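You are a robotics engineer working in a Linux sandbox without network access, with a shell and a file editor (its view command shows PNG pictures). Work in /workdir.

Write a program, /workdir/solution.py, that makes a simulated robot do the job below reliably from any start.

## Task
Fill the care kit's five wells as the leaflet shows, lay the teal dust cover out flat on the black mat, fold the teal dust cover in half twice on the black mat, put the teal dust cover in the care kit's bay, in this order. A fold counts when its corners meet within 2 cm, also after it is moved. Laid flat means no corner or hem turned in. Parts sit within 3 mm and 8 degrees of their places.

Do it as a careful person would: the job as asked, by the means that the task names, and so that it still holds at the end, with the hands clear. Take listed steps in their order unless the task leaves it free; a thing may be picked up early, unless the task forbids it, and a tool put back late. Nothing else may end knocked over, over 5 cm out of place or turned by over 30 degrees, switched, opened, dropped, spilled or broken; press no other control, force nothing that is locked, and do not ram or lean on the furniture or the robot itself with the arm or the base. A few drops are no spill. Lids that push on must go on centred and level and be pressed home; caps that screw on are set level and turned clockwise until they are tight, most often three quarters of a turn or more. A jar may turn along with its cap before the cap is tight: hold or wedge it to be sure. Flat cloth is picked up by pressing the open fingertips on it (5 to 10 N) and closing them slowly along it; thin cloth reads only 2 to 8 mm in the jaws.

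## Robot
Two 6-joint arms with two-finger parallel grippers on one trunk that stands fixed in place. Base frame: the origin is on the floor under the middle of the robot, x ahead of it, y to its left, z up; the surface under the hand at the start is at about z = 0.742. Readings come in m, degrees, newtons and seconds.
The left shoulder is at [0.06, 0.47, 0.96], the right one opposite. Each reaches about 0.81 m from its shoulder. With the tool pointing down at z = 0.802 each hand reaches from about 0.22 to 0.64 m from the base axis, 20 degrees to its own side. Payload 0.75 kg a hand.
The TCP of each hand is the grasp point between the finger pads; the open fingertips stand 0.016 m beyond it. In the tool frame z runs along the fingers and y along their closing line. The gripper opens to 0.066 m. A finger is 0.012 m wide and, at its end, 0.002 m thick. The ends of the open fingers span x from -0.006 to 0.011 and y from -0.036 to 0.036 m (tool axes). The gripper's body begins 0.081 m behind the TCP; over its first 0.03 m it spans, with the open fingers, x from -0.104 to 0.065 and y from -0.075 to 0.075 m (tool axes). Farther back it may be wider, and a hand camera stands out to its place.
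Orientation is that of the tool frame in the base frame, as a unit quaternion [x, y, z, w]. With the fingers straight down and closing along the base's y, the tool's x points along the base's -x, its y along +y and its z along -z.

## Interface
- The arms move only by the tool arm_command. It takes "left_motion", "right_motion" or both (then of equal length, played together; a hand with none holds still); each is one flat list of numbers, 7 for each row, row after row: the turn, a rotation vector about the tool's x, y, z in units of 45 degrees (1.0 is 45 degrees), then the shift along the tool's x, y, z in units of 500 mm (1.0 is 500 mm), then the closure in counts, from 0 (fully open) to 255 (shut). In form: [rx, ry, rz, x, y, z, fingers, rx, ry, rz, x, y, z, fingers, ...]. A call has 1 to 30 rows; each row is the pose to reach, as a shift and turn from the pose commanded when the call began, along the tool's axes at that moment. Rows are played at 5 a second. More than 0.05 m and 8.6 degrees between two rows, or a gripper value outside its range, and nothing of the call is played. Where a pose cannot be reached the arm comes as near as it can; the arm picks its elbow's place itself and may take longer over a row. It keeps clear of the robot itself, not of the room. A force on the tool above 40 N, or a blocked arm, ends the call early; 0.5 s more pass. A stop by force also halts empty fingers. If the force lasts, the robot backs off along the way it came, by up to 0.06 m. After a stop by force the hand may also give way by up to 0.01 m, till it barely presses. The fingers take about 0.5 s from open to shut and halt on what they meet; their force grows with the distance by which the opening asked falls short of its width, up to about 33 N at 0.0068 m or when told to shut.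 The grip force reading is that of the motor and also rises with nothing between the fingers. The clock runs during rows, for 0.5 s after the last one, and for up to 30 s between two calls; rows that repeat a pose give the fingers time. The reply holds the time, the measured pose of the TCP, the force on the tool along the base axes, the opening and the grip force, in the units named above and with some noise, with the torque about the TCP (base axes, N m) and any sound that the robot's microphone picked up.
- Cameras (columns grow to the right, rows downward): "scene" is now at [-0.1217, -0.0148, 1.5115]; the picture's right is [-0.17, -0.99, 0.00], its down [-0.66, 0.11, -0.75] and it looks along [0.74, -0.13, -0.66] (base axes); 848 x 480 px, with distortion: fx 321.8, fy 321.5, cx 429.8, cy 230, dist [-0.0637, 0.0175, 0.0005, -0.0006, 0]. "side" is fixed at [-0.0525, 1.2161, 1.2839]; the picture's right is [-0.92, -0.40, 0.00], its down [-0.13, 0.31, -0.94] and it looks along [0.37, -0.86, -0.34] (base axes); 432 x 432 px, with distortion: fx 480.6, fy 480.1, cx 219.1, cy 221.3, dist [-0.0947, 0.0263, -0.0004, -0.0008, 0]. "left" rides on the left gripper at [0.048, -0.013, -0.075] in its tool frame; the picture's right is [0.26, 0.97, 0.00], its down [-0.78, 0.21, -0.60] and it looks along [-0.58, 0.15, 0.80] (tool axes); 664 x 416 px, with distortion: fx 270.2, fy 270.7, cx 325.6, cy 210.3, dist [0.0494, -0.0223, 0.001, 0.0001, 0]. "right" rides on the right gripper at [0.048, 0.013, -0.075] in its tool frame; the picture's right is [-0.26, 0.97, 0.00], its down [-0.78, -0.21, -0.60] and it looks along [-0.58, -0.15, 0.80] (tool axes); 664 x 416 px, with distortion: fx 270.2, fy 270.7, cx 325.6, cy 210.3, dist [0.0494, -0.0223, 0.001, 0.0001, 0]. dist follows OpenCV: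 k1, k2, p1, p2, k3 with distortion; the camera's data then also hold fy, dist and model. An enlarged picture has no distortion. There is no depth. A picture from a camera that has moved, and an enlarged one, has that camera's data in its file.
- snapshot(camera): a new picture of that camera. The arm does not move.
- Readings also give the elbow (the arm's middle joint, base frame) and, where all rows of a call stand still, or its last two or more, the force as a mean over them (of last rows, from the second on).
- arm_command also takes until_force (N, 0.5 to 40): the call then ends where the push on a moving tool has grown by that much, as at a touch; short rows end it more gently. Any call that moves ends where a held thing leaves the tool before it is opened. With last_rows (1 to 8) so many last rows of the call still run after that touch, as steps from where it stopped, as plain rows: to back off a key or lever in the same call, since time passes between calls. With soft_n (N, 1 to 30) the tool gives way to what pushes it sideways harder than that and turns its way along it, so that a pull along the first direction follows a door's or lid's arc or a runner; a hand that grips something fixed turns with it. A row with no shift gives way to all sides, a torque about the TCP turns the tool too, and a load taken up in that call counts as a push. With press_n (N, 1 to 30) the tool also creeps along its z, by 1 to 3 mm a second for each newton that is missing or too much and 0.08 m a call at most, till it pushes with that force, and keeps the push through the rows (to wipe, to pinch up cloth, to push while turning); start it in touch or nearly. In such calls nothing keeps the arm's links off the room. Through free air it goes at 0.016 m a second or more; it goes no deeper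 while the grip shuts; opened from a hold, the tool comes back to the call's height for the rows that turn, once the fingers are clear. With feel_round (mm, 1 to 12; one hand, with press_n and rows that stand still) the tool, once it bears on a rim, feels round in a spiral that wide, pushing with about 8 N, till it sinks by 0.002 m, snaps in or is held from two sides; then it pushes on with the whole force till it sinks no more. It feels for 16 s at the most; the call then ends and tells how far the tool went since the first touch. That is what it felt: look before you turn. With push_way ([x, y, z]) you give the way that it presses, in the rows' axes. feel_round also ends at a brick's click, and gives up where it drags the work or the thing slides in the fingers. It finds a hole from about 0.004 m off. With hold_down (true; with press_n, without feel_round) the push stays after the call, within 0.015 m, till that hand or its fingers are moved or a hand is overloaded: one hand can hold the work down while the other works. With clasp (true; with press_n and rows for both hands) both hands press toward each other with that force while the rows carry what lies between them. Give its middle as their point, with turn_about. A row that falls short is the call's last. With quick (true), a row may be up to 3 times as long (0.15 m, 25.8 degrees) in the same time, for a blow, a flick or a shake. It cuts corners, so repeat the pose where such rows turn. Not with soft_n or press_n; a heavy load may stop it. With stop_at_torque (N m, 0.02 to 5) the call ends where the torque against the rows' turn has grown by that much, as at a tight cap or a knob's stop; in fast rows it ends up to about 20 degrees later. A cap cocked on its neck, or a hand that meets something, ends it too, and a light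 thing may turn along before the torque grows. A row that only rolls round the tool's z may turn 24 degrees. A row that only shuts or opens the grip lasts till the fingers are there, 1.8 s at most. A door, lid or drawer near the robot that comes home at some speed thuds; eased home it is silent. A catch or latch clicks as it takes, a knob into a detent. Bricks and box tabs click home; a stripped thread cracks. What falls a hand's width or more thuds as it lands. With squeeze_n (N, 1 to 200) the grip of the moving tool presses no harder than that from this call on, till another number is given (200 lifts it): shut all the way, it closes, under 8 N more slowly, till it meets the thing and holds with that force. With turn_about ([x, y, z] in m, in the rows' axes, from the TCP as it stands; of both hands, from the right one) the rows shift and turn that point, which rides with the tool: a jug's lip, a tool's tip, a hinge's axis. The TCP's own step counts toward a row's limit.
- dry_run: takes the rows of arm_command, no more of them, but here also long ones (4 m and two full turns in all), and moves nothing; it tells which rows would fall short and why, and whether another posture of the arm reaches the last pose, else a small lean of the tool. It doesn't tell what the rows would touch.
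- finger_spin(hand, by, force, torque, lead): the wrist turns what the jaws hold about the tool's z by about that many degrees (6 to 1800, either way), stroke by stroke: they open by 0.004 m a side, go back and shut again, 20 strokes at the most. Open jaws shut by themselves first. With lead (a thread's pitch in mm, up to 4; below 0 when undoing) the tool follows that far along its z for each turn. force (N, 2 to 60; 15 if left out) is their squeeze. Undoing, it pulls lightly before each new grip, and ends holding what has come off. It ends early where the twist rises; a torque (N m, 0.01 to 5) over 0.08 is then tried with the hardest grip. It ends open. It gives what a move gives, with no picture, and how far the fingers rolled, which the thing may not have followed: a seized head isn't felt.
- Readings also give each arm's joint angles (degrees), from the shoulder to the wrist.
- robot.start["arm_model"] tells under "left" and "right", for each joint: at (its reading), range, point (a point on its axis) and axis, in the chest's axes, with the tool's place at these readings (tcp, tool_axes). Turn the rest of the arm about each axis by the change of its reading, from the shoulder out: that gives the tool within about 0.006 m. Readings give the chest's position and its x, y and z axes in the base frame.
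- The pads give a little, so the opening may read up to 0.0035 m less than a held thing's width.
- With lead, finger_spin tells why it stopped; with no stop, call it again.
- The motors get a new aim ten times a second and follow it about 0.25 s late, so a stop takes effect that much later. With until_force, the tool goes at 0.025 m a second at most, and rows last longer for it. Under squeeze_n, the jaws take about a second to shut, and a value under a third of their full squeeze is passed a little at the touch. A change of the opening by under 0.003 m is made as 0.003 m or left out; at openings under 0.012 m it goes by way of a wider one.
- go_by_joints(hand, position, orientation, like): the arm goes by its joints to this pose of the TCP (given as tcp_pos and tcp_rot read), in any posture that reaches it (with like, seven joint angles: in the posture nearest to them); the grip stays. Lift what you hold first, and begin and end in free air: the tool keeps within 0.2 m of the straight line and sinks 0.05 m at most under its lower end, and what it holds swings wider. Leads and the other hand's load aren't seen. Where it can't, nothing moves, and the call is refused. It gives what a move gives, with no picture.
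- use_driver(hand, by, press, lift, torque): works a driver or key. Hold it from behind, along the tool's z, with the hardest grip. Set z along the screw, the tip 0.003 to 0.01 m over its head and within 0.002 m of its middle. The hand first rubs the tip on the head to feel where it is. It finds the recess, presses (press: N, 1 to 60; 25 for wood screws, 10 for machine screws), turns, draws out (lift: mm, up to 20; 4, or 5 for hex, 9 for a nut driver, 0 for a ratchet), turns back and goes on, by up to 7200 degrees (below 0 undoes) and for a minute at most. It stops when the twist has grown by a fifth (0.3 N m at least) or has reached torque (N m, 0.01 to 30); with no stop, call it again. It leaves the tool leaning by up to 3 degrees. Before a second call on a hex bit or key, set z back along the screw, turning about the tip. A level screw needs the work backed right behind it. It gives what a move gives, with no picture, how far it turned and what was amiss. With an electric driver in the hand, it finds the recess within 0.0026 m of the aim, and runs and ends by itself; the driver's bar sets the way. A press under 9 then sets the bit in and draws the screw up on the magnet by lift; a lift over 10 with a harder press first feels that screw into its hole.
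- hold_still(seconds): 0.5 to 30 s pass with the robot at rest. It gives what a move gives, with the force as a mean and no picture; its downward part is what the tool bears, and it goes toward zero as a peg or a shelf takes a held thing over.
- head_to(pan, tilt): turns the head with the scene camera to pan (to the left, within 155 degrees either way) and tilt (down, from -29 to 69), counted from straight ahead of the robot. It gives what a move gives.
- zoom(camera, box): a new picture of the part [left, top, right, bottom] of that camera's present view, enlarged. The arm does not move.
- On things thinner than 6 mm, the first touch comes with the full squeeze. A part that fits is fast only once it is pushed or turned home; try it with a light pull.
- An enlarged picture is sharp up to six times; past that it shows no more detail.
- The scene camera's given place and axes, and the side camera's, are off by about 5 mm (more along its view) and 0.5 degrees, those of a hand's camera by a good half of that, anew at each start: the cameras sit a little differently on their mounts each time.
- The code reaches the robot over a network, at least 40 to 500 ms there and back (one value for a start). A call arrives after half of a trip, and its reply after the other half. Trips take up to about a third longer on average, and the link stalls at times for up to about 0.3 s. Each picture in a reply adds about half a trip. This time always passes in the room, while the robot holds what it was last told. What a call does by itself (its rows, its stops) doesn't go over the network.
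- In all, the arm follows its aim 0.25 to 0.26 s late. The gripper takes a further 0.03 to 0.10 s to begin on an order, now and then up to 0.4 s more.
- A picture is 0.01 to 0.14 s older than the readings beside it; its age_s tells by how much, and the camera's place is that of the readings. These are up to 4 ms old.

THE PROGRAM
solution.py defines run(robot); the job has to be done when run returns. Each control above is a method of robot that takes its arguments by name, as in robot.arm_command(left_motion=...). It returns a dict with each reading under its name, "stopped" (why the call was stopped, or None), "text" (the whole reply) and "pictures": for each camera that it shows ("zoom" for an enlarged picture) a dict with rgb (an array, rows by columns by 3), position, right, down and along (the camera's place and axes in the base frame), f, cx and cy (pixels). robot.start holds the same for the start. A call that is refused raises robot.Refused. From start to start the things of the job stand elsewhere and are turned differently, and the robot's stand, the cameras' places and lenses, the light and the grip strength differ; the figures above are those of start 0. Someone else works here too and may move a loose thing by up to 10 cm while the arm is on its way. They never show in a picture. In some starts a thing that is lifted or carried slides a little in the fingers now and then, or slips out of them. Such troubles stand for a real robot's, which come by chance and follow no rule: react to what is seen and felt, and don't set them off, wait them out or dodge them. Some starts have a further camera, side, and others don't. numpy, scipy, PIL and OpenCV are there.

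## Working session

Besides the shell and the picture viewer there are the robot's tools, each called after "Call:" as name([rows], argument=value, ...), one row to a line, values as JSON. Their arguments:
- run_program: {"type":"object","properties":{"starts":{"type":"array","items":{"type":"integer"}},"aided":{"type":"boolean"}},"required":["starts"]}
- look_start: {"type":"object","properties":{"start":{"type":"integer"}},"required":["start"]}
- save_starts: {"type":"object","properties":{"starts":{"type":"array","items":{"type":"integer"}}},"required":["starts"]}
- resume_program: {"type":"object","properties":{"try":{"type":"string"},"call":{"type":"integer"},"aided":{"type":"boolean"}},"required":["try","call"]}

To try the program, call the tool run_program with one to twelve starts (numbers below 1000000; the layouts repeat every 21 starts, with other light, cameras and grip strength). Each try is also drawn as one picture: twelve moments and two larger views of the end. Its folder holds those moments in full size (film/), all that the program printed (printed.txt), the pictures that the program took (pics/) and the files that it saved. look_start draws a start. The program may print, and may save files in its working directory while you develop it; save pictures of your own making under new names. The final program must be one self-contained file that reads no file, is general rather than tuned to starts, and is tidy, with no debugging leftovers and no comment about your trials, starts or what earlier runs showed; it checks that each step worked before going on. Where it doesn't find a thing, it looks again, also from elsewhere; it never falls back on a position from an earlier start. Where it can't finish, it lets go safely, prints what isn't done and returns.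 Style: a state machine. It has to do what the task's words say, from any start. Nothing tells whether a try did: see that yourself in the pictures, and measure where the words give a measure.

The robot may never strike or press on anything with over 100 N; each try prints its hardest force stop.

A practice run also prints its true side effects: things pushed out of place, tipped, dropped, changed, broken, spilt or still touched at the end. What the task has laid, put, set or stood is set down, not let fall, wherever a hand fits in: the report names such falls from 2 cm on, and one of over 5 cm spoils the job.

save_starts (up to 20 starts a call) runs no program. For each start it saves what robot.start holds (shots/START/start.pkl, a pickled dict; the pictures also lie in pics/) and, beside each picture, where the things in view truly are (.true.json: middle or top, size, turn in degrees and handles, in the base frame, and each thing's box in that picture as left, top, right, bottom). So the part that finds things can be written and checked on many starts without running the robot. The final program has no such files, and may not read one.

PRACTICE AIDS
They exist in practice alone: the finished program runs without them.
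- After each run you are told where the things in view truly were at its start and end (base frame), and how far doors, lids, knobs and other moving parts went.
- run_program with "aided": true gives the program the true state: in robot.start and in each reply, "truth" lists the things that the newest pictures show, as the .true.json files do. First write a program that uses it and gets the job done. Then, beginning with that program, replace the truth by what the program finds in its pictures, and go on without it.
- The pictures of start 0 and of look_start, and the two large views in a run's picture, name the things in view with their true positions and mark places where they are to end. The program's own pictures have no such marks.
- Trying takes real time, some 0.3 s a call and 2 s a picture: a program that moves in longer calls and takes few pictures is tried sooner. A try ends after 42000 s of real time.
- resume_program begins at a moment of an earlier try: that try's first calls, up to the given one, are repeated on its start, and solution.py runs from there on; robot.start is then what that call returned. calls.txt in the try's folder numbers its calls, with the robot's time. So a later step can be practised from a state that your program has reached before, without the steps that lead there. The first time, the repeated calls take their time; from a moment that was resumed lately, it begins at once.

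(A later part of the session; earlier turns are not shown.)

```bash
cd /workdir/dev; cat p8a_items.py
```

```text
# ---------------------------------------------------------------- the job

STRIP_TURN = 12.0  # the strip lies so far off the y axis that both hands reach its middle
CREASE_AT, PACKET_FROM = np.array([0.48, 0.1]), np.array([0.275, -0.025])
INSET, CREASE_INSET, HEM_INSET, HEM_TILT, BARING = 0.026, 0.015, 0.0045, 34, 0.0068
HEM_PRESS, HEM_LEAD = 8.0, 0.0026
HEM_OPENING, SPINE_OPENING, FOUR_LAYERS, BAY_LEAN = 0.046, 0.046, 0.0026, 20
STAGGER, DRAW_INSET, DRAW_APART, DRAW_OPENING = -0.001, 0.055, 0.11, 0.03
BEFORE_TABLE, REGRIP = 0.2, 0.0
# Laying down cloth that hangs: the share of the way, and the hands' height as a share of its length.
DRAPE = (0.0, 0.72), (0.2, 0.68), (0.4, 0.54), (0.62, 0.33), (0.8, 0.14), (0.92, 0.065), (1.0, 0.045)
# Trailing the packet into the bay: places to the left of the bay's middle, and the hand's heights there.
INTO_BAY = (-0.096, -0.092, -0.08, -0.04, 0.17, 0.3), (0.016, 0.04, 0.056, 0.075, 0.075, 0.035)
SPINE_IN_BAY, TRAIL = np.array([-0.01, -0.096]), 0.18


class Job:
    def __init__(self, robot):
        self.rig = Rig(robot)
        self.mat = None
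        self.blocks = []
        self.holder = None
        self.lays = self.rounds = 0
        self.span = None
        self.cloth = None
        self.missed = []
        self.kit, self.leaflet, self.heap_block = None, [], []
        self.places, self.packed, self.tries = {}, set(), collections.Counter()
        self.number = self.move = self.load = self.direction = None
        self.far = self.tail = self.spine = None
        self.ironed = False

    def rest_pose(self, name):
        arm = self.rig[name]
        bearing = SIDE[name] * 30
        return at(arm.shoulder[:2] + 0.28 * way(bearing), 1.06), attitude(bearing)

    def survey(self):
        rig = self.rig
        for name in HANDS:
            rig.jump(name, rig[name].posture(*self.rest_pose(name)))
        for pan, tilt in ((0, 48), (-15, 44), (15, 44), (0, 56)):
            rig.turn_head(pan, tilt)
            mat = find_mat(rig.look("scene"))
            if mat is None:
                continue
            camera = rig.enlarge(at(mat.outline(0.04), MAT_Z))
            fitted = fit_head(camera, mat)
            if fitted is not None:
                true, self.mat = fitted
                rig.head_turn, rig.head_shift = camera.axes.T @ true.axes, (true.pos - camera.pos) @ camera.axes
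                rig.head = rig.head.placed(true.axes, true.pos)
                return "calibrate"
        raise Trouble("the black mat is not in sight")

    def calibrate(self):
        rig = self.rig
        for name in HANDS:
            arm, cameras = rig[name], []
            for attempt in range(3):
                for q, _ in lookouts(arm, self.mat, 10 if attempt == 0 else 6, attempt):
                    rig.jump(name, q)
                    cameras.append(rig.look(name))
                misfit = fit_arm(arm, self.mat, cameras)
                if misfit < 0.5:
                    break
            else:
                raise Trouble(f"the {name} arm could not be calibrated")
            print(f"{name} arm calibrated to {misfit:.2f} px")
            rig.jump(name, arm.posture(*self.rest_pose(name)))
        return "next_item"

    def resting(self, names):
        """The rest poses of those of these hands that are elsewhere."""
        return {name: self.rest_pose(name) for name in names if length(self.rig[name].pose[0] - self.rest_pose(name)[0]) > 0.04}

    def park(self, names=HANDS):
        if self.resting(names):
            travel(self.rig, self.resting(names), self.blocks)

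    # ------------------------------------------------------------ filling the wells

    def on_table(self, point):
        x, y = self.mat.local(point)
        return -0.24 < x < 0.42 and abs(y) < 0.7 and all(block.aside(np.asarray(point)) > 0 for block in self.leaflet)

    def base_at(self, point):
        """The height of what would bear a thing here; None off the table."""
        if not self.on_table(point):
            return None
        if self.kit.block.aside(point) < 0:
            return FLOOR_Z if (point[:2] - self.kit.centre) @ self.kit.axes[0] > 0.035 else WELL_Z + 0.002
        return MAT_Z if (abs(self.mat.local(point)) < MAT_HALF).all() else TABLE_Z

    def around(self, number):
        """All that stands on the table, but for this item and the case."""
        return self.leaflet + self.heap_block + [block_of(ITEMS[k], place) for k, place in self.places.items() if k != number]

    def screens(self, kit):
        return [hull_points(ITEMS[k], kit.seat(k), WELL_Z - FLOOR_Z + 0.004) for k in self.packed]

    def see_half(self, side):
        corners = self.mat.place([[x, side * y] for x in (-0.24, 0.27) for y in (-0.1, 0.66)])
        return self.rig.enlarge(np.vstack([at(corners, TABLE_Z), at(corners, TABLE_Z + 0.08)]))

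    def see_kit(self):
        """Finds the case; returns the picture that shows it."""
        for side in (-1, 1, -1):
            camera = self.see_half(side)
            for guess in filter(None, (find_kit(camera, self.on_table), self.kit)):
                kit, shares = fit_kit(camera, guess, self.screens(guess))
                if shares.sum() > 1.2:
                    self.kit = kit
                    hook("kit", self, camera, shares)
                    return camera
        raise Trouble("the care kit is not in sight")

    def seated(self, camera, number):
        item, seat = ITEMS[number], self.kit.seat(number)
        sighting = sight_near(camera, item, seat, 0.0)
        if sighting is None:
            return False
        place, share = fit_place(item, [sighting], seat, np.diag([0.0007, 0.0007, 0.01]))
        hook("seated", self, number, place.foot - seat.foot, share)
        return share > 0.3 and length(place.foot - seat.foot) < 0.007

    def see_table(self):
        """Finds the leaflet, the case, the containers and the heap of the dust cover."""
        self.leaflet = self.leaflet or find_leaflet(self.rig.head, self.mat)
        cameras = [self.see_kit()]
        self.packed = {k for k in range(len(ITEMS)) if self.seated(cameras[0], k)}
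        self.places = {k: self.kit.seat(k) for k in self.packed}
        if len(self.packed) < len(ITEMS):
            cameras.append(self.see_half(1))
            hook("left", self, cameras[1])
            self.see_items(cameras)
            heaps = [find_cloth(camera) for camera in cameras]
            self.heap_block = [Heap(heap) for heap in heaps if heap is not None]
        else:
            self.heap_block = []
        self.blocks = self.around(None) + [self.kit.block]

    def see_items(self, cameras):
        for k in set(range(len(ITEMS))) - set(self.places):
            fits = [fit for fit in (find_item(camera, ITEMS[k], self.base_at) for camera in cameras) if fit]
            if fits:
                self.places[k] = max(fits, key=lambda fit: fit[0])[1]
                hook("found", self, k, fits)

    def next_item(self):
        self.park()
        self.see_table()
        waiting = [k for k in range(len(ITEMS)) if k not in self.packed and self.tries[k] < 7]
        if not waiting:
            self.heap_block = []
            self.blocks = self.around(None) + [self.kit.block]
            return "inspect"
        self.number = waiting[0]
        self.tries[self.number] += 1
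        return "plan_item" if self.number in self.places else "search"

    def search(self):
        """Looks for a container with the hand cameras, from above."""
        rig, (x, y) = self.rig, self.mat.centre
        for name, spot in (("left", (x - 0.1, y + 0.45)), ("left", (x + 0.05, y + 0.3)), ("left", (x, max(y, 0.0))),
                           ("right", (x, min(y, 0.0))), ("right", (x - 0.05, y - 0.4))):
            goal = leaned(rig[name], at(spot, 0.98), attitude(rig[name].bearing(spot), -10))
            travel(rig, {name: goal, **self.resting([OTHER[name]])}, self.blocks, FULL_OPENING)
            self.see_items([rig.look(name)])
            if self.number in self.places:
                return "plan_item"
        self.tries[self.number] += 3
        raise Trouble(f"the {ITEMS[self.number].name} is not in sight")

    def free_spots(self, item, blocks, cost):
        """Level places with room round them, the cheapest first."""
        spots = Grid(self.mat.centre - [0.17, 0.25], self.mat.centre + [0.14, 0.58], 0.02).xy.reshape(-1, 2)
        room = np.min([block.aside(spots) for block in blocks], 0) - item.radius
        edge = abs((abs(self.mat.local(spots)) - MAT_HALF).max(1)) - item.radius
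        costs = np.where((room > 0.025) & (edge > 0.006), cost(spots) + 40 * np.maximum(0.07 - room, 0), np.inf)
        return [at(spots[k], self.base_at(spots[k])) for k in np.argsort(costs)[:24] if costs[k] < np.inf]

    def moves(self):
        """Ways to get the container into its well or nearer to that, the most direct first."""
        item, place, seat = ITEMS[self.number], self.places[self.number], self.kit.seat(self.number)
        arms, others = list(self.rig.arms.values()), self.around(self.number)
        blocks = others + [self.kit.block] * bool(self.kit.block.aside(middle_of(item, place)) > 0)

        def stretch(spots):
            return sum(40 * np.maximum(length(spots - arm.shoulder[:2]) - 0.55, 0) for arm in arms) + 8 * abs(spots[:, 0] - 0.38)

        if stands(place):
            yield plan_move(arms, item, place, seat, others, True)
        for spot in self.free_spots(item, others + [self.kit.block], stretch):
            move = length(spot - place.foot) > 0.03 and plan_move(arms, item, place, Place(spot, UP), blocks)
            if move and plan_move(arms, item, move.goal, seat, others, True):
                yield move
        near = self.free_spots(item, others + [self.kit.block],
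                               lambda spots: 10 * length(spots - [0.38, np.clip(place.foot[1], -0.35, 0.45)]))[::3]
        for spot in near:
            yield plan_move(arms, item, place, Place(spot, UP), blocks)
        for spot, arm in itertools.product(near, arms):
            yield plan_move([arm], item, place, lying(item, spot, arm.bearing(spot) + 180, spot[2]), blocks)

    def plan_item(self):
        self.move = next(filter(None, self.moves()), None)
        if self.move is None:
            self.tries[self.number] += 3
            raise Trouble(f"no hand can take the {ITEMS[self.number].name} where it is")
        hook("plan", self)
        return "grasp"

    def grasp(self):
        """Looks at the container again from just above, and takes it."""
        rig, move, item, place = self.rig, self.move, ITEMS[self.number], self.places[self.number]
        name, arm, opening = move.name, rig[move.name], clear_opening(item)
        upright_on_base = place.axis[2] > 0.999 and self.kit.block.aside(place.foot) > 0
        sightings = [] if upright_on_base else [sight_near(rig.enlarge(hull_points(item, place), 12), item, place, 0.01)]
        above = block_of(item, place).top + (0.015 if upright_on_base else 0.06)
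        hover = lifted(arm, grip_pose(place, move.take, move.height, move.depth), above)
        self.blocks = self.around(None) + [self.kit.block]
        travel(rig, {name: hover, **self.resting([OTHER[name]])}, self.blocks, opening, 0.87)
        camera = rig.look(name)
        sightings.append(sight_near(camera, item, place, 0.01 if upright_on_base else 0.05))
        if None in sightings:
            raise Trouble(f"the {item.name} is no longer where it was")
        if upright_on_base:
            seen, share = fit_place(item, sightings, place, 0.01 * np.eye(3)[:2])
        else:
            seen, share = fit_place(item, sightings, place, 0.02 * np.eye(3), 15 * np.eye(3))
        hook("grasp", self, camera, place, seen, share)
        if share < 0.3:
            raise Trouble(f"the {item.name} does not stand as it did")
        self.places[self.number] = seen
        if length(middle_of(item, seen) - middle_of(item, place)) > 0.01 or seen.axis @ place.axis < 0.985:
            self.tries[self.number] += 1
            return "plan_item" if self.tries[self.number] < 7 else "next_item"
        pose = grip_pose(seen, swing_onto(place.axis, seen.axis) @ move.take, move.height, move.depth)
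        if not rig.move({name: [pose]}, 0.08):
            raise Trouble(f"the hand was stopped at the {item.name}")
        rig.settle({name: pose}, 0.0012, 2)
        for _ in range(2):
            if rig.jaws([name], 0.0, squeeze_n=SQUEEZE):
                break
        if not grips(arm, item):
            self.release(opening)
            raise Slip(f"the fingers missed the {item.name}")
        camera = rig.look(name)
        sighting = sight_near(camera, item, seen, 0.005)
        if upright_on_base and sighting is not None:
            seen = fit_place(item, [sighting], seen, 0.0004 * np.eye(3)[:2])[0]
        self.load = Load(arm, item, seen, camera)
        hook("held", self, camera)
        return "deliver"

    def bring(self, place, axes):
        """Carries the load to this place in the air."""
        load, name = self.load, self.move.name
        goal = load.pose_for(place, axes)
        goal = leaned(load.arm, goal[0] + goal[1] @ TIP, goal[1], 0.587)
        lowest = load.arm.tip[2] + 0.025
        postures = route(self.rig, {name: goal}, self.around(self.number) + [self.kit.block],
                         lowest + np.arange(0, 0.17, 0.02), load.points)
        carry_along(self.rig, postures)
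        if not load.held():
            raise Slip(f"the {load.item.name} has slipped")
        self.rig.arrive(postures)

    def deliver(self):
        """Carries the container to just above its goal, and looks how it sits in the hand."""
        move, load = self.move, self.load
        goal = self.kit.seat(self.number, WELL_Z + 0.032) if move.packs else Place(move.goal.foot + 0.02 * UP, move.goal.axis)
        self.bring(goal, move.put)
        camera = self.rig.look(move.name)
        hook("over", self, camera)
        load.review(camera)
        if not move.packs:
            return "set_down"
        grown = load.item._replace(radius=load.item.radius + 0.0015)
        kit, shares = fit_kit(camera, self.kit, self.screens(self.kit) + [hull_points(grown, load.place, -0.002)])
        hook("wells", self, kit, shares)
        if shares[self.number] > 0.4 or shares.sum() > 0.8:
            self.kit = kit
            return "insert"
        self.tries[self.number] += 1
        self.bring(Place(self.places[self.number].foot + 0.02 * UP, UP), move.take)
        self.move = move._replace(goal=self.places[self.number], put=move.take, packs=False)
        return "set_down"

    def lower(self, place, rows):
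        """Takes the load on to a place just below; returns by how much it stays above it."""
        rig, name = self.rig, self.move.name
        rig.send({name: rig.creep(name, self.load.pose_for(place, self.move.put), rows)})
        hook("lowered", self, place)
        if not self.load.held():
            raise Slip(f"the {self.load.item.name} has slipped")
        return self.load.place.foot[2] - place.foot[2]

    def release(self, opening):
        name, self.load = self.move.name, None
        self.rig.move({name: [self.rig[name].pose]}, opening=opening, squeeze_n=200)

    def set_down(self):
        goal = self.move.goal
        self.lower(Place(goal.foot + 0.006 * UP, goal.axis), 2)
        for depth in (0.002, 0.005):
            if self.lower(Place(goal.foot - depth * UP, goal.axis), 2) > 0.0015:
                break
        seen = self.load.place
        self.places[self.number] = Place(at(seen.foot, goal.foot[2]), goal.axis)
        self.release(clear_opening(ITEMS[self.number]))
        return "plan_item" if stands(goal) and self.tries[self.number] == 1 else "next_item"

    def feel_for_well(self):
        """Lets the foot of the load circle on the rim till it sinks; True if it has."""
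        rig, load, name = self.rig, self.load, self.move.name
        rig.move({name: [load.arm.pose]})
        rig.send({name: [np.r_[load.arm.aim, load.arm.grip]] * 3}, press_n=9, feel_round=4, push_way=(-load.axis).tolist())
        load.arm.aim, load.arm.adrift = load.arm.q - load.arm.play(load.arm.q)[0], True
        hook("felt", self)
        return not load.review(rig.look(name)) and load.place.foot[2] < WELL_Z - 0.003

    def insert(self):
        """Lowers the container into its well, feeling for it if it meets the rim, and presses it home."""
        rig, number, load, name = self.rig, self.number, self.load, self.move.name
        for height, rows in ((0.015, 3), (0.007, 2)):
            self.lower(self.kit.seat(number, WELL_Z + height), rows)
        rig.settle({name: load.pose_for(self.kit.seat(number, WELL_Z + 0.005), self.move.put)}, 0.0008, 2)
        blocked = any(self.lower(self.kit.seat(number, WELL_Z - depth), 2) > 0.0027 for depth in (0.0, 0.0035, 0.008))
        if not blocked or self.feel_for_well():
            for depth in (0.002, 0.005):
                if self.lower(Place(at(load.place.foot, FLOOR_Z - depth), UP), 3) > 0.002:
                    break
            camera = rig.look(name)
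            hook("home", self, camera)
            if not load.review(camera) and load.place.foot[2] < FLOOR_Z + 0.012:
                self.places[number] = self.kit.seat(number)
                self.packed.add(number)
                self.release(clear_opening(load.item, True))
                self.blocks = self.around(None) + [self.kit.block]
                return "next_item"
        self.tries[number] += 1
        if self.tries[number] >= 7:
            raise Trouble(f"the {load.item.name} does not go into its well")
        return "deliver"

    def recover_item(self):
        """Puts back what the hand still holds, and starts on the container afresh."""
        if self.load is not None and self.load.held():
            place = self.places[self.number]
            self.bring(Place(place.foot + 0.02 * UP, place.axis), self.move.take)
            self.move = self.move._replace(goal=place, put=self.move.take, packs=False)
            self.set_down()
        elif self.load is not None:
            self.release(clear_opening(self.load.item))
            self.rig.wait(2.0)
        return "next_item"
```

```bash
cd /workdir/dev; cat p8b_spread.py devkit.py hooksm.py exp59.py
```

```text
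    # ------------------------------------------------------------ spreading the cloth

    def see_cloth(self, tag):
        for grow in ((0.04, 0.08), (0.2, 0.45)):
            camera = self.rig.enlarge(at(self.mat.place((MAT_HALF + grow) * [[-1, -1], [1, -1], [1, 1], [-1, 1]]), MAT_Z))
            self.cloth = find_cloth(camera)
            hook("see", self, camera, tag)
            if self.cloth is not None and (self.holder or not self.cloth.cut_off):
                break
        if self.cloth is None:
            raise Trouble("the dust cover is not in sight")
        return self.cloth

    def lies_flat(self, cloth, slack):
        """True if the silhouette is the whole rectangle, on the mat and with corners no blunter than the slack."""
        if cloth.area < 0.985 * CLOTH.prod():
            return False
        corners, tips = cloth.hem_corners(), cloth.corners()
        sides = length(corners - np.roll(corners, -1, 0)) - np.tile(CLOTH, 2)
        blunt = ((corners - tips) * unit(corners - cloth.centre)).sum(1)
        print("flat?", round(cloth.area / CLOTH.prod(), 3), sides.round(3), blunt.round(3), abs(self.mat.local(tips)).max(0).round(3))
        return sides.min() > -0.025 and blunt.max() < slack and (abs(self.mat.local(tips)) < MAT_HALF).all()

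    def inspect(self):
        self.holder = None
        self.park()
        cloth = self.see_cloth("inspect")
        if self.lies_flat(cloth, 0.0115 if self.ironed else 0.022):
            return "fold_once" if self.ironed else "smooth"
        self.ironed = False
        self.rounds += 1
        hems = cloth.long_hems()
        print("hems", [round(hem[0], 2) for hem in hems])
        for doubt, *tips in hems:
            pinches = doubt < min(1.5, hems[0][0] + 0.12) and self.lays < 5 and self.plan_pair(cloth, tips)
            if pinches:
                self.lays += 1
                if not self.take(pinches):
                    return "inspect"
                self.span = HEM_SPAN
                return "lay_out"
        self.lays = 0
        return "pick_up"

    def plan_pair(self, cloth, tips):
        """Pinches for the left and the right hand at these two tips, or None."""
        pinches = {}
        for name, tip, other in zip(HANDS, tips, tips[::-1]):
            pinches[name] = plan_tip_pinch(self.rig[name], cloth, tip, self.blocks, other.point)
        if None in pinches.values():
            return None
        gap = between_hands(*(plan.pose() for plan in pinches.values()))
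        return pinches if gap > 0.02 else None

    def take(self, pinches, tries=1):
        """Pinches the cloth; unless every hand gets hold of it, they all put it down again."""
        if len(pinch(self.rig, pinches, self.blocks, tries)) == len(pinches):
            self.missed = []
            return True
        print("a pinch missed the dust cover")
        self.missed += [plan.point for plan in pinches.values()]
        self.put_down(pinches)
        return False

    def put_down(self, names):
        rig = self.rig
        held = [name for name in names if holds(rig[name])]
        if held:
            rig.move({name: [leaned(rig[name], at(rig[name].tip, MAT_Z + 0.012), rig[name].pose[1], 0.585)] for name in held}, 0.1)
        let_go(rig, dict.fromkeys(names, np.zeros(2)))

    def pick_up(self):
        """Takes the tip that looks most like a corner."""
        cloth, options = self.cloth, []
        for tip, name in itertools.product(cloth.tips, HANDS):
            plan = plan_tip_pinch(self.rig[name], cloth, tip, self.blocks)
            if plan:
                missed = sum(length(point - plan.point) < 0.03 for point in self.missed)
                options.append((max(tip.angle, 100) / 20 + 10 * tip.clutter + 0.3 * plan.cost + missed, name, plan))
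        if not options:
            raise Trouble("no hand can pinch the dust cover where it lies")
        _, name, plan = min(options, key=lambda option: option[0])
        if not self.take({name: plan}):
            return "inspect"
        self.holder = name
        return "trail"

    def trail(self):
        """Lets the cloth hang from one hand and trails it over the mat: what hung lowest is a corner."""
        rig, name = self.rig, self.holder
        arm, side, middle = rig[name], SIDE[name], self.mat.centre
        spot, direction = np.array([middle[0] - 0.1, np.clip(-0.11 * side, middle[1] - 0.17, middle[1] + 0.17)]), way(72 * side)
        azimuth, tip = azimuth_of(arm.pose[1]), arm.tip
        place = arm.shoulder[:2] + way(arm.bearing(tip)) * np.clip(length(tip[:2] - arm.shoulder[:2]), 0.36, 0.66)
        carry(rig, {name: [upright(arm, at((tip[:2] + place) / 2, max(tip[2], 0.88)), azimuth), upright(arm, at(place, 1.03), azimuth),
                           upright(arm, at((place + spot) / 2, 1.16), azimuth), upright(arm, at(spot, 1.27), arm.bearing(spot))]}, 0.18)
        rig.wait(1.0)
        carry(rig, {name: [upright(arm, at(spot + direction * out, z), arm.bearing(spot))
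                           for out, z in ((0.1, 1.2), (0.22, 1.09), (0.33, 0.99), (0.44, 0.95))]})
        self.direction = direction
        return "take_tail"

    def tail_of(self, cloth):
        tip = min(cloth.tips, key=lambda tip: tip.point @ self.direction)
        outermost = cloth.points[np.argmin(cloth.points @ self.direction)]
        return tip if (tip.point - outermost) @ self.direction < 0.015 else cloth.tip_at(outermost)

    def take_tail(self):
        """The other hand takes the end that trailed last; if it cannot, that end is to be picked up afresh."""
        rig, other = self.rig, OTHER[self.holder]
        for _ in range(3):
            cloth = self.see_cloth("tail")
            tail = self.tail_of(cloth)
            print("tail", tail, "reach", length(at(tail.point, MAT_Z) - rig[self.holder].tip))
            plan = plan_tip_pinch(rig[other], cloth, tail, self.blocks, rig[self.holder].tip)
            if plan is None or between_hands(plan.pose(), rig[self.holder].pose) < 0.03:
                break
            if pinch(rig, {other: plan}, self.blocks):
                self.span = DIAGONAL_SPAN
                return "lay_out"
            let_go(rig, {other: -self.direction})
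            self.park([other])
        self.heap(tail.point + 0.28 * self.direction)
        return "inspect"

    def heap(self, place):
        """Sets what the holding hand has down on the mat."""
        name, self.holder = self.holder, None
        arm = self.rig[name]
        place = self.mat.place(np.clip(self.mat.local(place), [0.1, 0.17] - MAT_HALF, MAT_HALF - [0.1, 0.13]))
        carry(self.rig, {name: [upright(arm, at(place, MAT_Z + 0.04), azimuth_of(arm.pose[1]))]}, 0.16)
        let_go(self.rig, {name: np.zeros(2)}, 0.04)

    def carry_pair(self, steps, speed=0.13):
        """Both hands, pointing toward each other, through steps of (x, y, z, distance between them, dip)."""
        carry(self.rig, {name: [pointing_in(self.rig[name], [x, y + SIDE[name] * apart / 2, z], dip, -90)
                                for x, y, z, apart, dip in steps] for name in HANDS}, speed)

    def lay_out(self):
        """Draws the cloth taut between the hands, lets it down before the table, and trails it over the edge onto the mat.

        Held by a long hem, it lands flat; held by opposite corners, it lands with a long hem on top.
        """
        rig, (x, y) = self.rig, self.mat.centre + [np.interp(self.mat.centre[1], [-0.18, -0.1], [-0.012, 0]), self.span / 2 - 0.206]
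        left, right = (rig[name].tip for name in HANDS)
        middle, apart = (left + right) / 2, min(length(left - right), self.span - 0.01)
        self.carry_pair([(middle[0] / 2 + 0.19, (middle[1] + y) / 2, 0.99, apart, 75), (x - 0.13, y, 1.1, apart, 65),
                         (x - 0.21, y, 1.1, apart, 62)])
        while apart < self.span:
            apart = min(apart + 0.02, self.span)
            self.carry_pair([(x - 0.21, y, 1.1, apart, 62)], 0.05)
            reached = length(rig["left"].tip - rig["right"].tip)
            print("   stretch", round(apart, 3), round(reached, 4), rig["left"].force, rig["right"].force)
            if reached < apart - 0.006:
                apart = reached - 0.005
                break
        self.carry_pair([(x - 0.275, y, 1.08, apart, 62), (x - 0.275, y, 1.01, apart, 62)])
        hook("hung", self)
        short = 0.0 if self.span == HEM_SPAN else 0.04
        self.carry_pair([(x + ahead - short * share, y, z, apart, dip) for ahead, z, dip, share in (
            (-0.18, 0.95, 60, 0.15), (-0.08, 0.865, 60, 0.4), (0.02, 0.8, 60, 0.7), (0.07, 0.77, 58, 0.9),
            (0.097, 0.757, 58, 1), (0.106, 0.752, 58, 1))], 0.11)
        hook("laid", self)
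        draw_out(rig, HANDS)
        return "inspect"

    def smooth(self):
        """Strokes out the four corners, which curl where they were pinched."""
        corners, self.ironed = self.cloth.hem_corners(), True
        for pair in (corners[1:3], corners[[0, 3]]):
            iron(self.rig, {name: plan_stroke(self.rig, name, corner, unit(np.sign(corner - self.cloth.centre) * [1.2, 1.0]),
                                              0.052, 1, self.blocks) for name, corner in zip(HANDS, pair)}, self.blocks)
        return "inspect"


# ================= DEV
import pickle, time, os, json, io, glob
np.set_printoptions(precision=4,suppress=True,linewidth=200)
class Spy:
    def __init__(s,robot): s._r=robot; s.start=robot.start; s.Refused=robot.Refused; s.n=0; s.truth=robot.start.get('truth'); s.t=robot.start.get('t',0); s.last=robot.start
    def __getattr__(s,k):
        f=getattr(s._r,k)
        def g(**kw):
            s.n+=1; r=f(**kw)
            if r.get('truth'): s.truth=r['truth']
            if 't' in r: s.t=r['t']; s.last=r
            if r.get('stopped'): print('   [stopped]',s.n,r['stopped'])
            for line in str(r.get('text','')).split('\n'):
                if 'out of reach' in line and k!='dry_run': print('   [reply]',s.n,line[:200])
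            for key in r:
                if 'short' in key or 'sound' in key or 'hear' in key: print('   [reply]',s.n,key,r[key])
            return r
        return g
    def thing(s,n):
        for t in s.truth or []:
            if n in t['name']: return t
LOG=[]
def keep(job,cam,tag,**kw):
    d=dict(cam.__dict__); d.update(tag=tag,n=job.rig.robot.n,truth=job.rig.robot.truth,poses={h:(*job.rig[h].pose,job.rig[h].opening) for h in HANDS},**kw)
    with open('log.pkl','ab') as f: pickle.dump(d,f)
    return cam
def start_key(robot):
    s=robot.start['pictures']['scene']; return '%.1f_%.1f_%.1f'%(s['f'],s['cx'],s['cy'])
def ckpt(job,**kw):
    rig=job.rig; spy=rig.robot; rig.robot=None; head=rig.head
    if head is not None: rig.head=copy.copy(head); rig.head.rgb=None
    with open('ckpt_%d.pkl'%spy.n,'wb') as f: pickle.dump(dict(key=np.r_[spy.t,spy.last['left_tcp_pos'],spy.last['right_tcp_pos']],n=spy.n,blob=dumps(job),kw=kw),f)
    rig.robot=spy; rig.head=head
class _P(pickle.Pickler):
    def persistent_id(s,o):
        if isinstance(o,type) and globals().get(o.__name__) is o and o.__module__==Job.__module__: return o.__name__
class _U(pickle.Unpickler):
    def persistent_load(s,n): return globals()[n]
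def dumps(o):
    b=io.BytesIO(); _P(b,protocol=2).dump(o); return b.getvalue()
def loads(b): return _U(io.BytesIO(b)).load()
def resumed(robot):
    st=robot.start; key=np.r_[st['t'],st['left_tcp_pos'],st['right_tcp_pos']]; best=None
    for fn in glob.glob('/workdir/runs/*/ckpt_*.pkl'):
        d=pickle.load(open(fn,'rb')); e=abs(d['key']-key)@np.r_[.01,np.ones(6)]
        if best is None or e<best[0]: best=e,fn,d
    print('resumed from',best[:2]); job=loads(best[2]['blob']); spy=Spy(robot); spy.n=best[2]['n']; job.rig.robot=spy; job.rig.note(dict(st,stopped=None)); job.kw=best[2]['kw']
    return spy,job,job.rig
def use_cal(job,fn):
    d=pickle.load(open(fn,'rb')); rig=job.rig
    for h in HANDS: rig[h].fit=d[h]
    job.mat=Mat(*d['mat']); rig.head_turn,rig.head_shift=d['head']; rig.look('scene')
def quick_setup(robot):
    if robot.start['t']>0: return resumed(robot)
    spy=Spy(robot); job=Job(spy); rig=job.rig; fn='/workdir/dev/cache/cal_%s.pkl'%start_key(robot)
    job.survey()
    if os.path.exists(fn): use_cal(job,fn)
    else:
        job.calibrate(); d={h:rig[h].fit for h in HANDS}; d['mat']=(job.mat.centre,job.mat.turn); d['head']=(rig.head_turn,rig.head_shift)
        pickle.dump(d,open('cal_%s.pkl'%start_key(robot),'wb'))
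    return spy,job,rig
def dev_blocks(job):
    c=job.mat.centre; job.kit=Kit([.3285,c[1]-.395],0)
    return [job.kit.block]+[block_of(ITEMS[k],job.kit.seat(k)) for k in range(5)]+(find_leaflet(job.rig.head,job.mat) or [Block(c+[.33,0.03],.85,half=(.1,.25)),Block(c+[.37,0.03],1.01,half=(.08,.25))])
def gaps(job,tag):
    t=job.rig.robot.thing('cover')
    if t is None: return print(tag,'no truth')
    C=np.array(t['own_corners']); D=length(C[:,None]-C[None]); P=length(C[:,None,:2]-C[None,:,:2])
    print('G %-9s n%d t%.0f top %.3f rel %s max %.0f plan %.0f sides %s w %s'%(tag,job.rig.robot.n,job.rig.robot.t,t['top_z'],np.round((C-np.r_[C[:,:2].mean(0),MAT_Z])*1e3).astype(int).tolist(),D.max()*1e3,P.max()*1e3,np.round(length(C-np.roll(C,-1,0))*1e3).astype(int),[round(job.rig[h].opening*1e3,1) for h in HANDS]))
def mine(job):
    """true corners in the program's frame"""
    C=own(job.rig.robot); c=job.mat.centre[1]; c=min((.12,.07,-.08,-.18),key=lambda v:abs(v-c)); return np.c_[job.mat.place(C[:,:2]-[.48,c]),C[:,2]]
def frame(job,tag,origin=None,bay=False):
    if job.rig.robot.thing('cover') is None or job.along is None or tag in('ridge','hanging'): return
    C=mine(job); F=np.array([job.along,job.out]) if not(bay or tag=='laid') else np.array([[0,1],[-SIDE[job.turner],0]])
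    o=C[:,:2].mean(0) if origin is None else origin[:2]; R=np.c_[(C[:,:2]-o)@F.T,C[:,2]-MAT_Z]*1e3
    if tag=='strip':
        i=int(np.argmin(C[:,0])); job.order=[i,i^1,3-(i^1),3-i]
    R=R[getattr(job,'order',[0,1,2,3])]; print('F %-8s'%tag,R.round().astype(int).tolist(),'w',[round(job.rig[h].opening*1e3,1) for h in HANDS])
def own(spy): return np.array(spy.thing('cover')['own_corners'])
def status(rig,h,goal=None,tag=''):
    a=rig[h]; p,R=a.pose
    print('%s n%d t%.1f %s tip'%(tag,rig.robot.n,rig.robot.t,h[0]),a.tip,'' if goal is None else 'err %s %s dq %s'%(((p-goal[0])*1e3).round(1),np.degrees(rotvec(R@goal[1].T)).round(1),np.degrees(a.q-a.solve(*goal,a.q)).round(2)),'F',a.force,'w',a.opening,lean(rig,h))

import builtins
def print(*a,**k):
    with open('out.txt','a') as f: builtins.print(*a,**k,file=f)
def cover(spy):
    t=spy.thing('cover')
    return None if t is None else 'open %.2f top %.3f corners %s'%(t['lies_open'],t['top_z'],t['own_corners'])
_send=Rig.send
def _logged_send(self,tracks,**o):
    ok=_send(self,tracks,**o)
    with open('joints.pkl','ab') as f:
        pickle.dump(dict(n=self.robot.n,ok=ok,moved=list(tracks),**{h:(self[h].aim.copy(),self[h].q.copy(),self[h].force,np.array(self.robot.last[h+'_torque']),self[h].adrift,self[h].jacobian(*[self[h].chain(self[h].q)[i] for i in (0,2,3)]),self[h].load(*[self[h].chain(self[h].q)[i] for i in (0,2,3)])) for h in HANDS}),f)
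< truncated lines 271-281 >
...%.2f top %.3f %s sides %s diag %s'%(t['lies_open'],t['top_z'],C.tolist(),length(C-np.roll(C,-1,0)).round(3),length(C[:2]-C[2:]).round(3))
PICS={'hover':False,'down':False,'lift':True}
def item_truth(spy,k):
    t=spy.thing(('tub','bottle','tap tube','gun','vial')[k] if k else 'grease tub'); return t and (t['centre'],t['tilt'])
def in_hand(job):
    t=item_truth(job.rig.robot,job.number); l=job.load
    return t and 'true-believed %s tilt %s believed %.1f'%(((np.array(t[0])-middle_of(l.item,l.place))*1e3).round(0),t[1],np.degrees(np.arccos(min(1,l.place.axis[2]))))
def hook(kind,*a):
    if kind=='kit': job,cam,sh=a; keep(job,cam,'kit'); print('  kit',job.kit.centre,round(job.kit.turn,2),sh.round(2),'true bay',(job.rig.robot.thing('bay') or {}).get('top'))
    elif kind=='left': keep(a[0],a[1],'left')
    elif kind=='seated' and (length(a[2])>.004 or a[3]<.38): job,k,d,sh=a; print('  seated?',k,(d*1e3).round(1),round(sh,2),item_truth(job.rig.robot,k))
    elif kind=='found':
        job,k,f=a
        if job.places[k].axis[2]<.99 or max(x[0] for x in f)<1.5: print('  found',k,[round(x[0],2) for x in f],job.places[k],item_truth(job.rig.robot,k))
    elif kind=='plan': v=a[0].move; print('  PLAN',a[0].number,v.name,'packs' if v.packs else v.goal,'lean %.0f az %.0f > %.0f'%(np.degrees(np.arccos(min(1,-v.take[2,2]))),azimuth_of(v.take),azimuth_of(v.put)))
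    elif kind=='grasp': job,cam,p,q,sh=a; keep(job,cam,'grasp%d%s'%(job.number,job.move.name[0])); print('  hover shift',((q.foot-p.foot)*1e3).round(1),'share %.2f'%sh,q.axis,item_truth(job.rig.robot,job.number))
    elif kind=='at': job,pose=a; print('  at err',((job.load.arm.pose[0]-pose[0])*1e3).round(1),'hold',job.load.foot,job.load.axis)
    elif kind=='over': job,cam=a; keep(job,cam,'over%d%s'%(job.number,job.move.name[0]),load=tuple(job.load.place)); print('  over w %.4f'%job.load.arm.opening,in_hand(job))
    elif kind=='review': l,m,f,sw=a; print('  review match %.2f slide %.1f swing %d'%(m,(f-l.foot)@l.axis*1e3,sw))
    elif kind in('held','home'):
        job=a[0]; cam=a[1]; keep(job,cam,'%s%d%s'%(kind,job.number,job.move.name[0]),load=tuple(job.load.place)); print('  ',kind,in_hand(job))
    elif kind=='astray': rig,h,q=a; print('  ASTRAY',h,np.degrees(rig[h].q-q).round(1))
    elif kind=='wells': job,k,sh=a; print('  wells',((k.seat(job.number).foot-job.kit.seat(job.number).foot)*1e3).round(1),round(k.turn-job.kit.turn,2),sh.round(2))
    elif kind=='lowered': job,p=a; l=job.load; print('  lowered %.3f err'%p.foot[2],((l.place.foot-p.foot)*1e3).round(1),'tilt',np.degrees(l.place.axis[:2]).round(1),'F',l.arm.force,'w',l.arm.opening)
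    elif kind=='felt': print('  FELT',in_hand(a[0]))
    elif kind in('hover','down','shut','lift'):
        rig,P=a
        for h,p in P.items():
            if kind=='hover': print('  PINCH',h,'cost %.2f'%p.cost,p.point,'w %.3f az %.0f tilt %.0f'%(p.opening,p.azimuth,p.tilt),p.layers,p.still)
            else: status(rig,h,None,'  '+kind+' off %s'%((rig[h].pose[0]-p.pose(.035*(kind=='lift'),None if kind=='down' else 0)[0])*1e3).round(1))
            if PICS.get(kind): keep(JOB,rig.look(h),kind+h[0])
    elif kind=='open':
        rig,P=a; print('  opened',corners_txt(rig.robot))
        for h in P: keep(JOB,rig.look(h),kind+h[0])
    elif kind=='see':
        job,cam,tag=a; keep(job,cam,tag); print('SEE',tag,job.rig.robot.n,corners_txt(job.rig.robot),'area',job.cloth and round(job.cloth.area,4))
        if tag in('strip','rough','packet'): gaps(job,tag); print('   rect',job.cloth.rectangle())
    elif kind=='stage': gaps(a[0],a[1]); frame(a[0],a[1])
    elif kind=='note': print('  ',*a)
    elif kind=='eye':
        job,h,tag=a; keep(job,job.rig.look(h),tag,along=job.along,out=job.out,turner=h,mat=(job.mat.centre,job.mat.turn)); frame(job,tag,job.rig[h].tip)
    elif kind=='both':
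        job,h,tag=a; tip=job.rig[h].tip; kw=dict(along=job.along,out=job.out,tail=job.tail,turner=h,mat=(job.mat.centre,job.mat.turn))
        keep(job,job.rig.enlarge(np.array([tip+[dx,dy,dz] for dx in(-.08,.08) for dy in(-.1,.1) for dz in(-.02,.03)])),tag+'H',**kw)
        keep(job,job.rig.look(h),tag,**kw); frame(job,tag,tip)
    elif kind=='corner':
        job,cam,tag,near,c=a; keep(job,cam,tag); F=np.array([job.along,job.out]); print('  corner',tag,'-guess',((c-near)@F.T*1e3).round()); frame(job,tag,c)
    elif kind=='stack':
        job,tag=a; C=mine(job); c=C.mean(0); frame(job,tag,None,tag=='bay')
        if length(C-c).max()<.06:
            keep(job,job.rig.enlarge(at(c[:2]+[[-.08,-.1],[.06,.1],[-.08,.1],[.06,-.1]],MAT_Z)),'stack'+tag)
            if tag=='bay':
                travel(job.rig,{'right':leaned(job.rig['right'],at(c[:2]+[.035,-.03],MAT_Z+.075),attitude(-45))},job.blocks,FULL_OPENING); keep(job,job.rig.look('right'),'close'); job.park()
    elif kind=='jib':
        job,O,ex,ey=a; F=np.array([at(ex,0),at(unit(ey),0),UP]); O=at(O,MAT_Z)
        print('  JIB tip',(F@(job.rig['right'].tip-O)*1e3).round().astype(int),'corners',((own(job.rig.robot)-O)@F.T*1e3).round().astype(int).tolist())
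    elif kind=='half':
        job=a[0]; m=(job.rig['left'].tip+job.rig['right'].tip)/2; keep(job,job.rig.enlarge(np.array([m+[dx,dy,dz] for dx in(-.17,.15) for dy in(-.27,.27) for dz in(0,-.1)])),'half'); gaps(job,'half')
    elif kind=='ridge':
        gaps(a[0],'ridge')
    elif kind=='hanging' and not PICS.get('hanging'): gaps(a[0],'hanging')
    elif kind=='hanging':
        job=a[0]; m=(job.rig['left'].tip+job.rig['right'].tip)/2; d=job.rig['left'].tip-m; d=d+unit(d)*.04; keep(job,job.rig.enlarge(np.array([m+d+[0,0,.02],m-d+[0,0,.02],m+d+[-.02,0,-.19],m-d+[-.02,0,-.19]])),'hanging'); gaps(job,'hanging')
    elif kind=='hung':
        job=a[0]; y=job.mat.centre[1]; keep(job,job.rig.enlarge(np.array([[.205,y-.28,1.02],[.205,y+.28,1.02],[.205,y,.72]])),'hung'); print('HUNG',corners_txt(job.rig.robot),[job.rig[h].opening for h in HANDS])
    elif kind=='laid':
        job=a[0]; C=mine(job); print('LAID',[(np.round((C[np.argmin(length(C-job.rig[h].tip))]-job.rig[h].tip)*[1,SIDE[h],1]*1e3).tolist(),round(job.rig[h].opening*1e3,1)) for h in HANDS])
    elif kind=='folded':
        job,goals=a
        for h in goals: status(job.rig,h,None,'  folded goal %s'%goals[h]); keep(job,job.rig.look(h),'folded'+h[0])
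        print('  ',corners_txt(job.rig.robot))
    elif kind=='bay':
        job=a[0]; x,y=job.kit.bay; keep(job,job.rig.enlarge(at([[x-.25,y-.16],[x-.25,y+.16],[x+.2,y-.16],[x+.2,y+.16]],MAT_Z)),'bay'); print('BAY',corners_txt(job.rig.robot)); gaps(job,'bay')
ITEM_STATES=('next_item','search','plan_item','grasp','deliver','set_down','insert','recover_item')
def drive(job,state,limit,until=()):
    global JOB; JOB=job; spy=job.rig.robot; import traceback; fails=0
    while state and spy.t<limit and state not in until:
        print('== STATE',state,spy.n,'t %.0f'%spy.t); ckpt(job,state=state)
        try: state=getattr(job,state)()
        except Trouble as e:
            print('SLIP' if isinstance(e,Slip) else 'TROUBLE',e); fails+=1
            state=None if state.startswith('recover') or fails>9 else 'recover_item' if state in ITEM_STATES else 'recover'
        except Exception: print(traceback.format_exc()); break
    print('== END',state,spy.n,spy.t); ckpt(job,state=state); return state
def clear_items(job):
    rig=job.rig; arm=rig['left']; c=job.mat.centre[1]; P=[]
    for k in range(5):
        t=item_truth(rig.robot,k)
        if t and t[0][1]<c+.42: P.append((np.array(t[0][:2]),ITEMS[k].radius))
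    path=[]
    for p,r in sorted(P,key=lambda e:-e[0][1]):
        w=ITEMS[0].radius; a=p-[0,r+.018]; b=np.array([np.clip(p[0],.33,.66),c+.45])
        path+=[leaned(arm,at(s,z),attitude(-90,0),.58) for s,z in((a,.87),(a,.752),(b,.752),(b-[0,.02],.87))]
    if not path: return
    try:
        travel(rig,{'left':path[0]},job.blocks,.006)
        for i in range(0,len(path),4):
            if not rig.move({'left':path[i:i+4]},.22): rig.move({'left':[lifted(arm,arm.pose,.9)]})
    except Trouble as e: print('clear',e)
    job.park()
_hook=hook
def hook(*a):
    try: hook1(*a)
    except Trouble as e: print('hook',e)
    except Exception:
        import traceback; print(traceback.format_exc())
def seen(job): return job.rig.robot.thing('cover') is not None
def four(job):
    """near-left(top), far-left(bottom), near-right, far-right"""
    return mine(job)[job.order]
def I(a): return (np.asarray(a)*1e3).round().astype(int).tolist()
def ws(job): return [round(job.rig[h].opening*1e3,1) for h in (job.far,OTHER[job.far])]
def ctx(job): return dict(far=getattr(job,'far',None),mat=(job.mat.centre,job.mat.turn),C=four(job) if seen(job) and hasattr(job,'order') else None)
def around(p,dx,dy,zs): return np.array([[p[0]+a,p[1]+b,z] for a in(-dx,dx) for b in(-dy,dy) for z in zs])
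def ridge_frame(job):
    rig=job.rig
    if job.second:
        H,O=rig[OTHER[job.far]].tip,rig[job.far].tip; e=unit((H-O)[:2]); return H,e,-normal_of(e)
    L,R=rig['left'].tip,rig['right'].tip; e=unit((L-R)[:2]); return (L+R)/2,e,-normal_of(e)
def hook1(kind,*a):
    job=JOB; rig=job.rig
    if kind=='flat':
        C=mine(job); job.order=[int(np.argmax(C[:,:2]@v)) for v in ((-1,1),(1,1),(-1,-1),(1,-1))]; job.second=False; C=four(job)
        print('F flat z',I(C[:,2]-MAT_Z),'sides',I(length(C[[0,2,0,1]]-C[[1,3,2,3]])))
    elif kind in('ridge','pairs'):
        tag=a[1]+('2' if job.second and a[1][-1]!='2' else ''); m=(rig['left'].tip+rig['right'].tip)/2
        if tag=='ridge': keep(job,rig.enlarge(around(m,.17,.25,(MAT_Z,m[2]))),tag,**ctx(job))
        elif tag in('half','hanging'): return
        elif tag=='laid': rig.look('scene')
        elif tag=='hanging2': keep(job,rig.enlarge(around(m,.04,.13,(m[2]+.02,m[2]-.25))),tag,**ctx(job))
        elif tag=='laid2': rig.look('scene')
        else:
            keep(job,rig.enlarge(around(m,.12,.25,(MAT_Z,m[2]))),tag,**ctx(job))
        o,e,n=ridge_frame(job); C=four(job)
        print('F %-8s'%tag,'ridge-wise',I((C[:,:2]-o[:2])@e),'cross',I((C[:,:2]-o[:2])@n),'z',I(C[:,2]-MAT_Z),ws(job))
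    elif kind=='strip':
        _,along,out,P=a; job.second=True; C=four(job); job.frame=(P[1],out,along)
        print('F strip    out',I((C[:,:2]-P[1])@out),'along',I((C[:,:2]-P[1])@along),'z',I(C[:,2]-MAT_Z),'width',I((P[1]-P[0])@out),'skew',I((P[1]-P[0])@along),P[0].round(3))
    elif kind=='bared':
        o,out,along=job.frame; keep(job,a[1],'bared',**ctx(job)); C=four(job)
        print('F bared    out',I((C[:,:2]-o)@out),'along',I((C[:,:2]-o)@along),'bare',I(list(a[2].values())))
    elif kind=='spine':
        if a[1]=='down': pass
        else: print('F spine    w %.1f'%(rig['right'].opening*1e3),'tip',I(rig['right'].tip-at(job.spine.point,MAT_Z)))
    elif kind=='undrawn':
        o,out,along=job.frame; keep(job,rig.enlarge(around(o-.06*out,.1,.22,(MAT_Z,))),'undrawn',**ctx(job)); C=four(job)
        print('F undrawn  out',I((C[:,:2]-o)@out),'along',I((C[:,:2]-o)@along))
    elif kind=='tent':
        P=a[1]; h=OTHER[job.far]; o,out,along=job.frame
        keep(job,rig.enlarge(around(o-.06*out,.09,.08,(MAT_Z,MAT_Z+.02))),'tent',**ctx(job)); C=four(job)
        print('F tent     out',I((C[:,:2]-o)@out),'along',I((C[:,:2]-o)@along),ws(job))
    elif kind in('hover','down','shut','lift','astride','opened','over'):
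        _,P=a
        if getattr(job,'second',0) and 0:
            for h,p in P.items():
                tag=kind+('O' if h==job.far else 'H'); (kind=='shut' and h!=job.far) and keep(job,rig.look(h),tag,**ctx(job))
                if kind!='hover': print('   ',tag,'off',I(rig[h].pose[0]-p.pose(.035*(kind=='lift'),None if kind=='down' else 0)[0]),'w %.1f'%(rig[h].opening*1e3),lean(rig,h))
    elif kind=='stack':
        tag=a[1]; job.second=False
        if tag in('laid','handed','regripped','half'): rig.look('scene')
        if tag in('mat',): m=at(job.spine.point-.09*way(job.spine_way()),MAT_Z); keep(job,rig.enlarge(around(m,.15,.15,(MAT_Z,))),tag,**ctx(job))
        C=four(job); c=C.mean(0); gap=length(C[:,None]-C[None]).max(); plan=length(C[:,None,:2]-C[None,:,:2]).max()
        e=way(job.spine_way() if tag not in('laid','bay','half','tidy') else -90); R=C-at(c,MAT_Z); R=np.c_[R[:,:2]@e,R[:,:2]@normal_of(e),R[:,2]]
        print('F %-8s'%tag,I(R),'GAP %.0f plan %.0f top %.0f'%(gap*1e3,plan*1e3,(rig.robot.thing('cover')['top_z']-MAT_Z)*1e3),'' if tag not in('laid','bay') else 'from bay %s'%I(c[:2]-job.kit.bay))
        if gap<.08 and tag in('mat','bay'): keep(job,rig.enlarge(around(c,.06,.09,(MAT_Z,))),'stack'+tag,**ctx(job))
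        if gap<.08 and tag in('bay','tidy'):
            for t2,p,h in(('close',c[:2]+[-.025,-.015],.17),):
                ax=attitude(-15,-14); pos=at(p,MAT_Z+h)-ax@CAMERA_PLACE
                travel(rig,{'right':leaned(rig['right'],pos+ax@TIP,ax,.585)},job.blocks,FULL_OPENING); keep(job,rig.look('right'),t2,bay=job.kit.bay,**ctx(job))
    elif kind=='stroke':
        _,S,tag=a
        for n,s in S.items():
            if tag=='down': print('  STROKE',n,s.corner,'out %.0f az %.0f tilt %d steep %.0f'%(heading(s.out),s.azimuth,s.tilt,np.degrees(s.steepest)))
            if tag in('over','down'): keep(job,rig.look(n),'scoop'+tag)
            if tag=='shut': keep(job,rig.look(n),'scoop'); print('    shut tip',I(rig[n].tip-at(s.pin,MAT_Z)),'w %.1f'%(rig[n].opening*1e3))
    elif kind=='see':
        _,cam,tag=a; keep(job,cam,tag,**ctx(job)); print('SEE',tag,rig.robot.n,corners_txt(rig.robot),'area',job.cloth and round(job.cloth.area,4))
        if tag in('packet','strip'): print('   rect',job.cloth.rectangle())
        if tag=='inspect': job.second=False
    else: _hook(kind,*a)
_flat=Job.lies_flat
Job.lies_flat=lambda self,cloth,slack: cloth.area>.975*CLOTH.prod() and (_flat(self,cloth,.022) or self.ironed)
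def tidy(job):
    k=0 if job.far=='left' else 2
    for i in range(3):
        C=four(job); rest=np.delete(C,k,0)[:,:2]; d=np.median(rest,0)-C[k,:2]
        if length(d)>.05 or (length(d)<.005 and i): break
        if length(d)<.005: d=np.array([0,.004])
        print('F nudge',I(d)); job.nudge(C[k,:2],(np.array([0,1.]),np.array([-1. if k==0 else 1.,0])),d*1.1)
        job.rig.look('right'); hook('stack',job,'tidy')
    job.park(); hook('bay',job)
Job.tidy=tidy
def run(robot):
    global JOB,REGRIP
    spy,job,rig=quick_setup(robot); JOB=job; PICS.clear()
    k=variant('r122'); job.blocks=dev_blocks(job); clear_items(job); limit=spy.t+450; state='inspect'; job.tail=job.mat.centre
    while spy.t<limit and state:
        REGRIP=(0.,5.)[k%2]; print('F CYCLE',REGRIP); k+=1
        if drive(job,state,limit,('fold_once',))!='fold_once': return
        state=drive(job,'fold_once',limit+300,('recover','inspect'))
        job.second=False
        if state!='inspect': state=None if state is None else 'leave_cloth'
```

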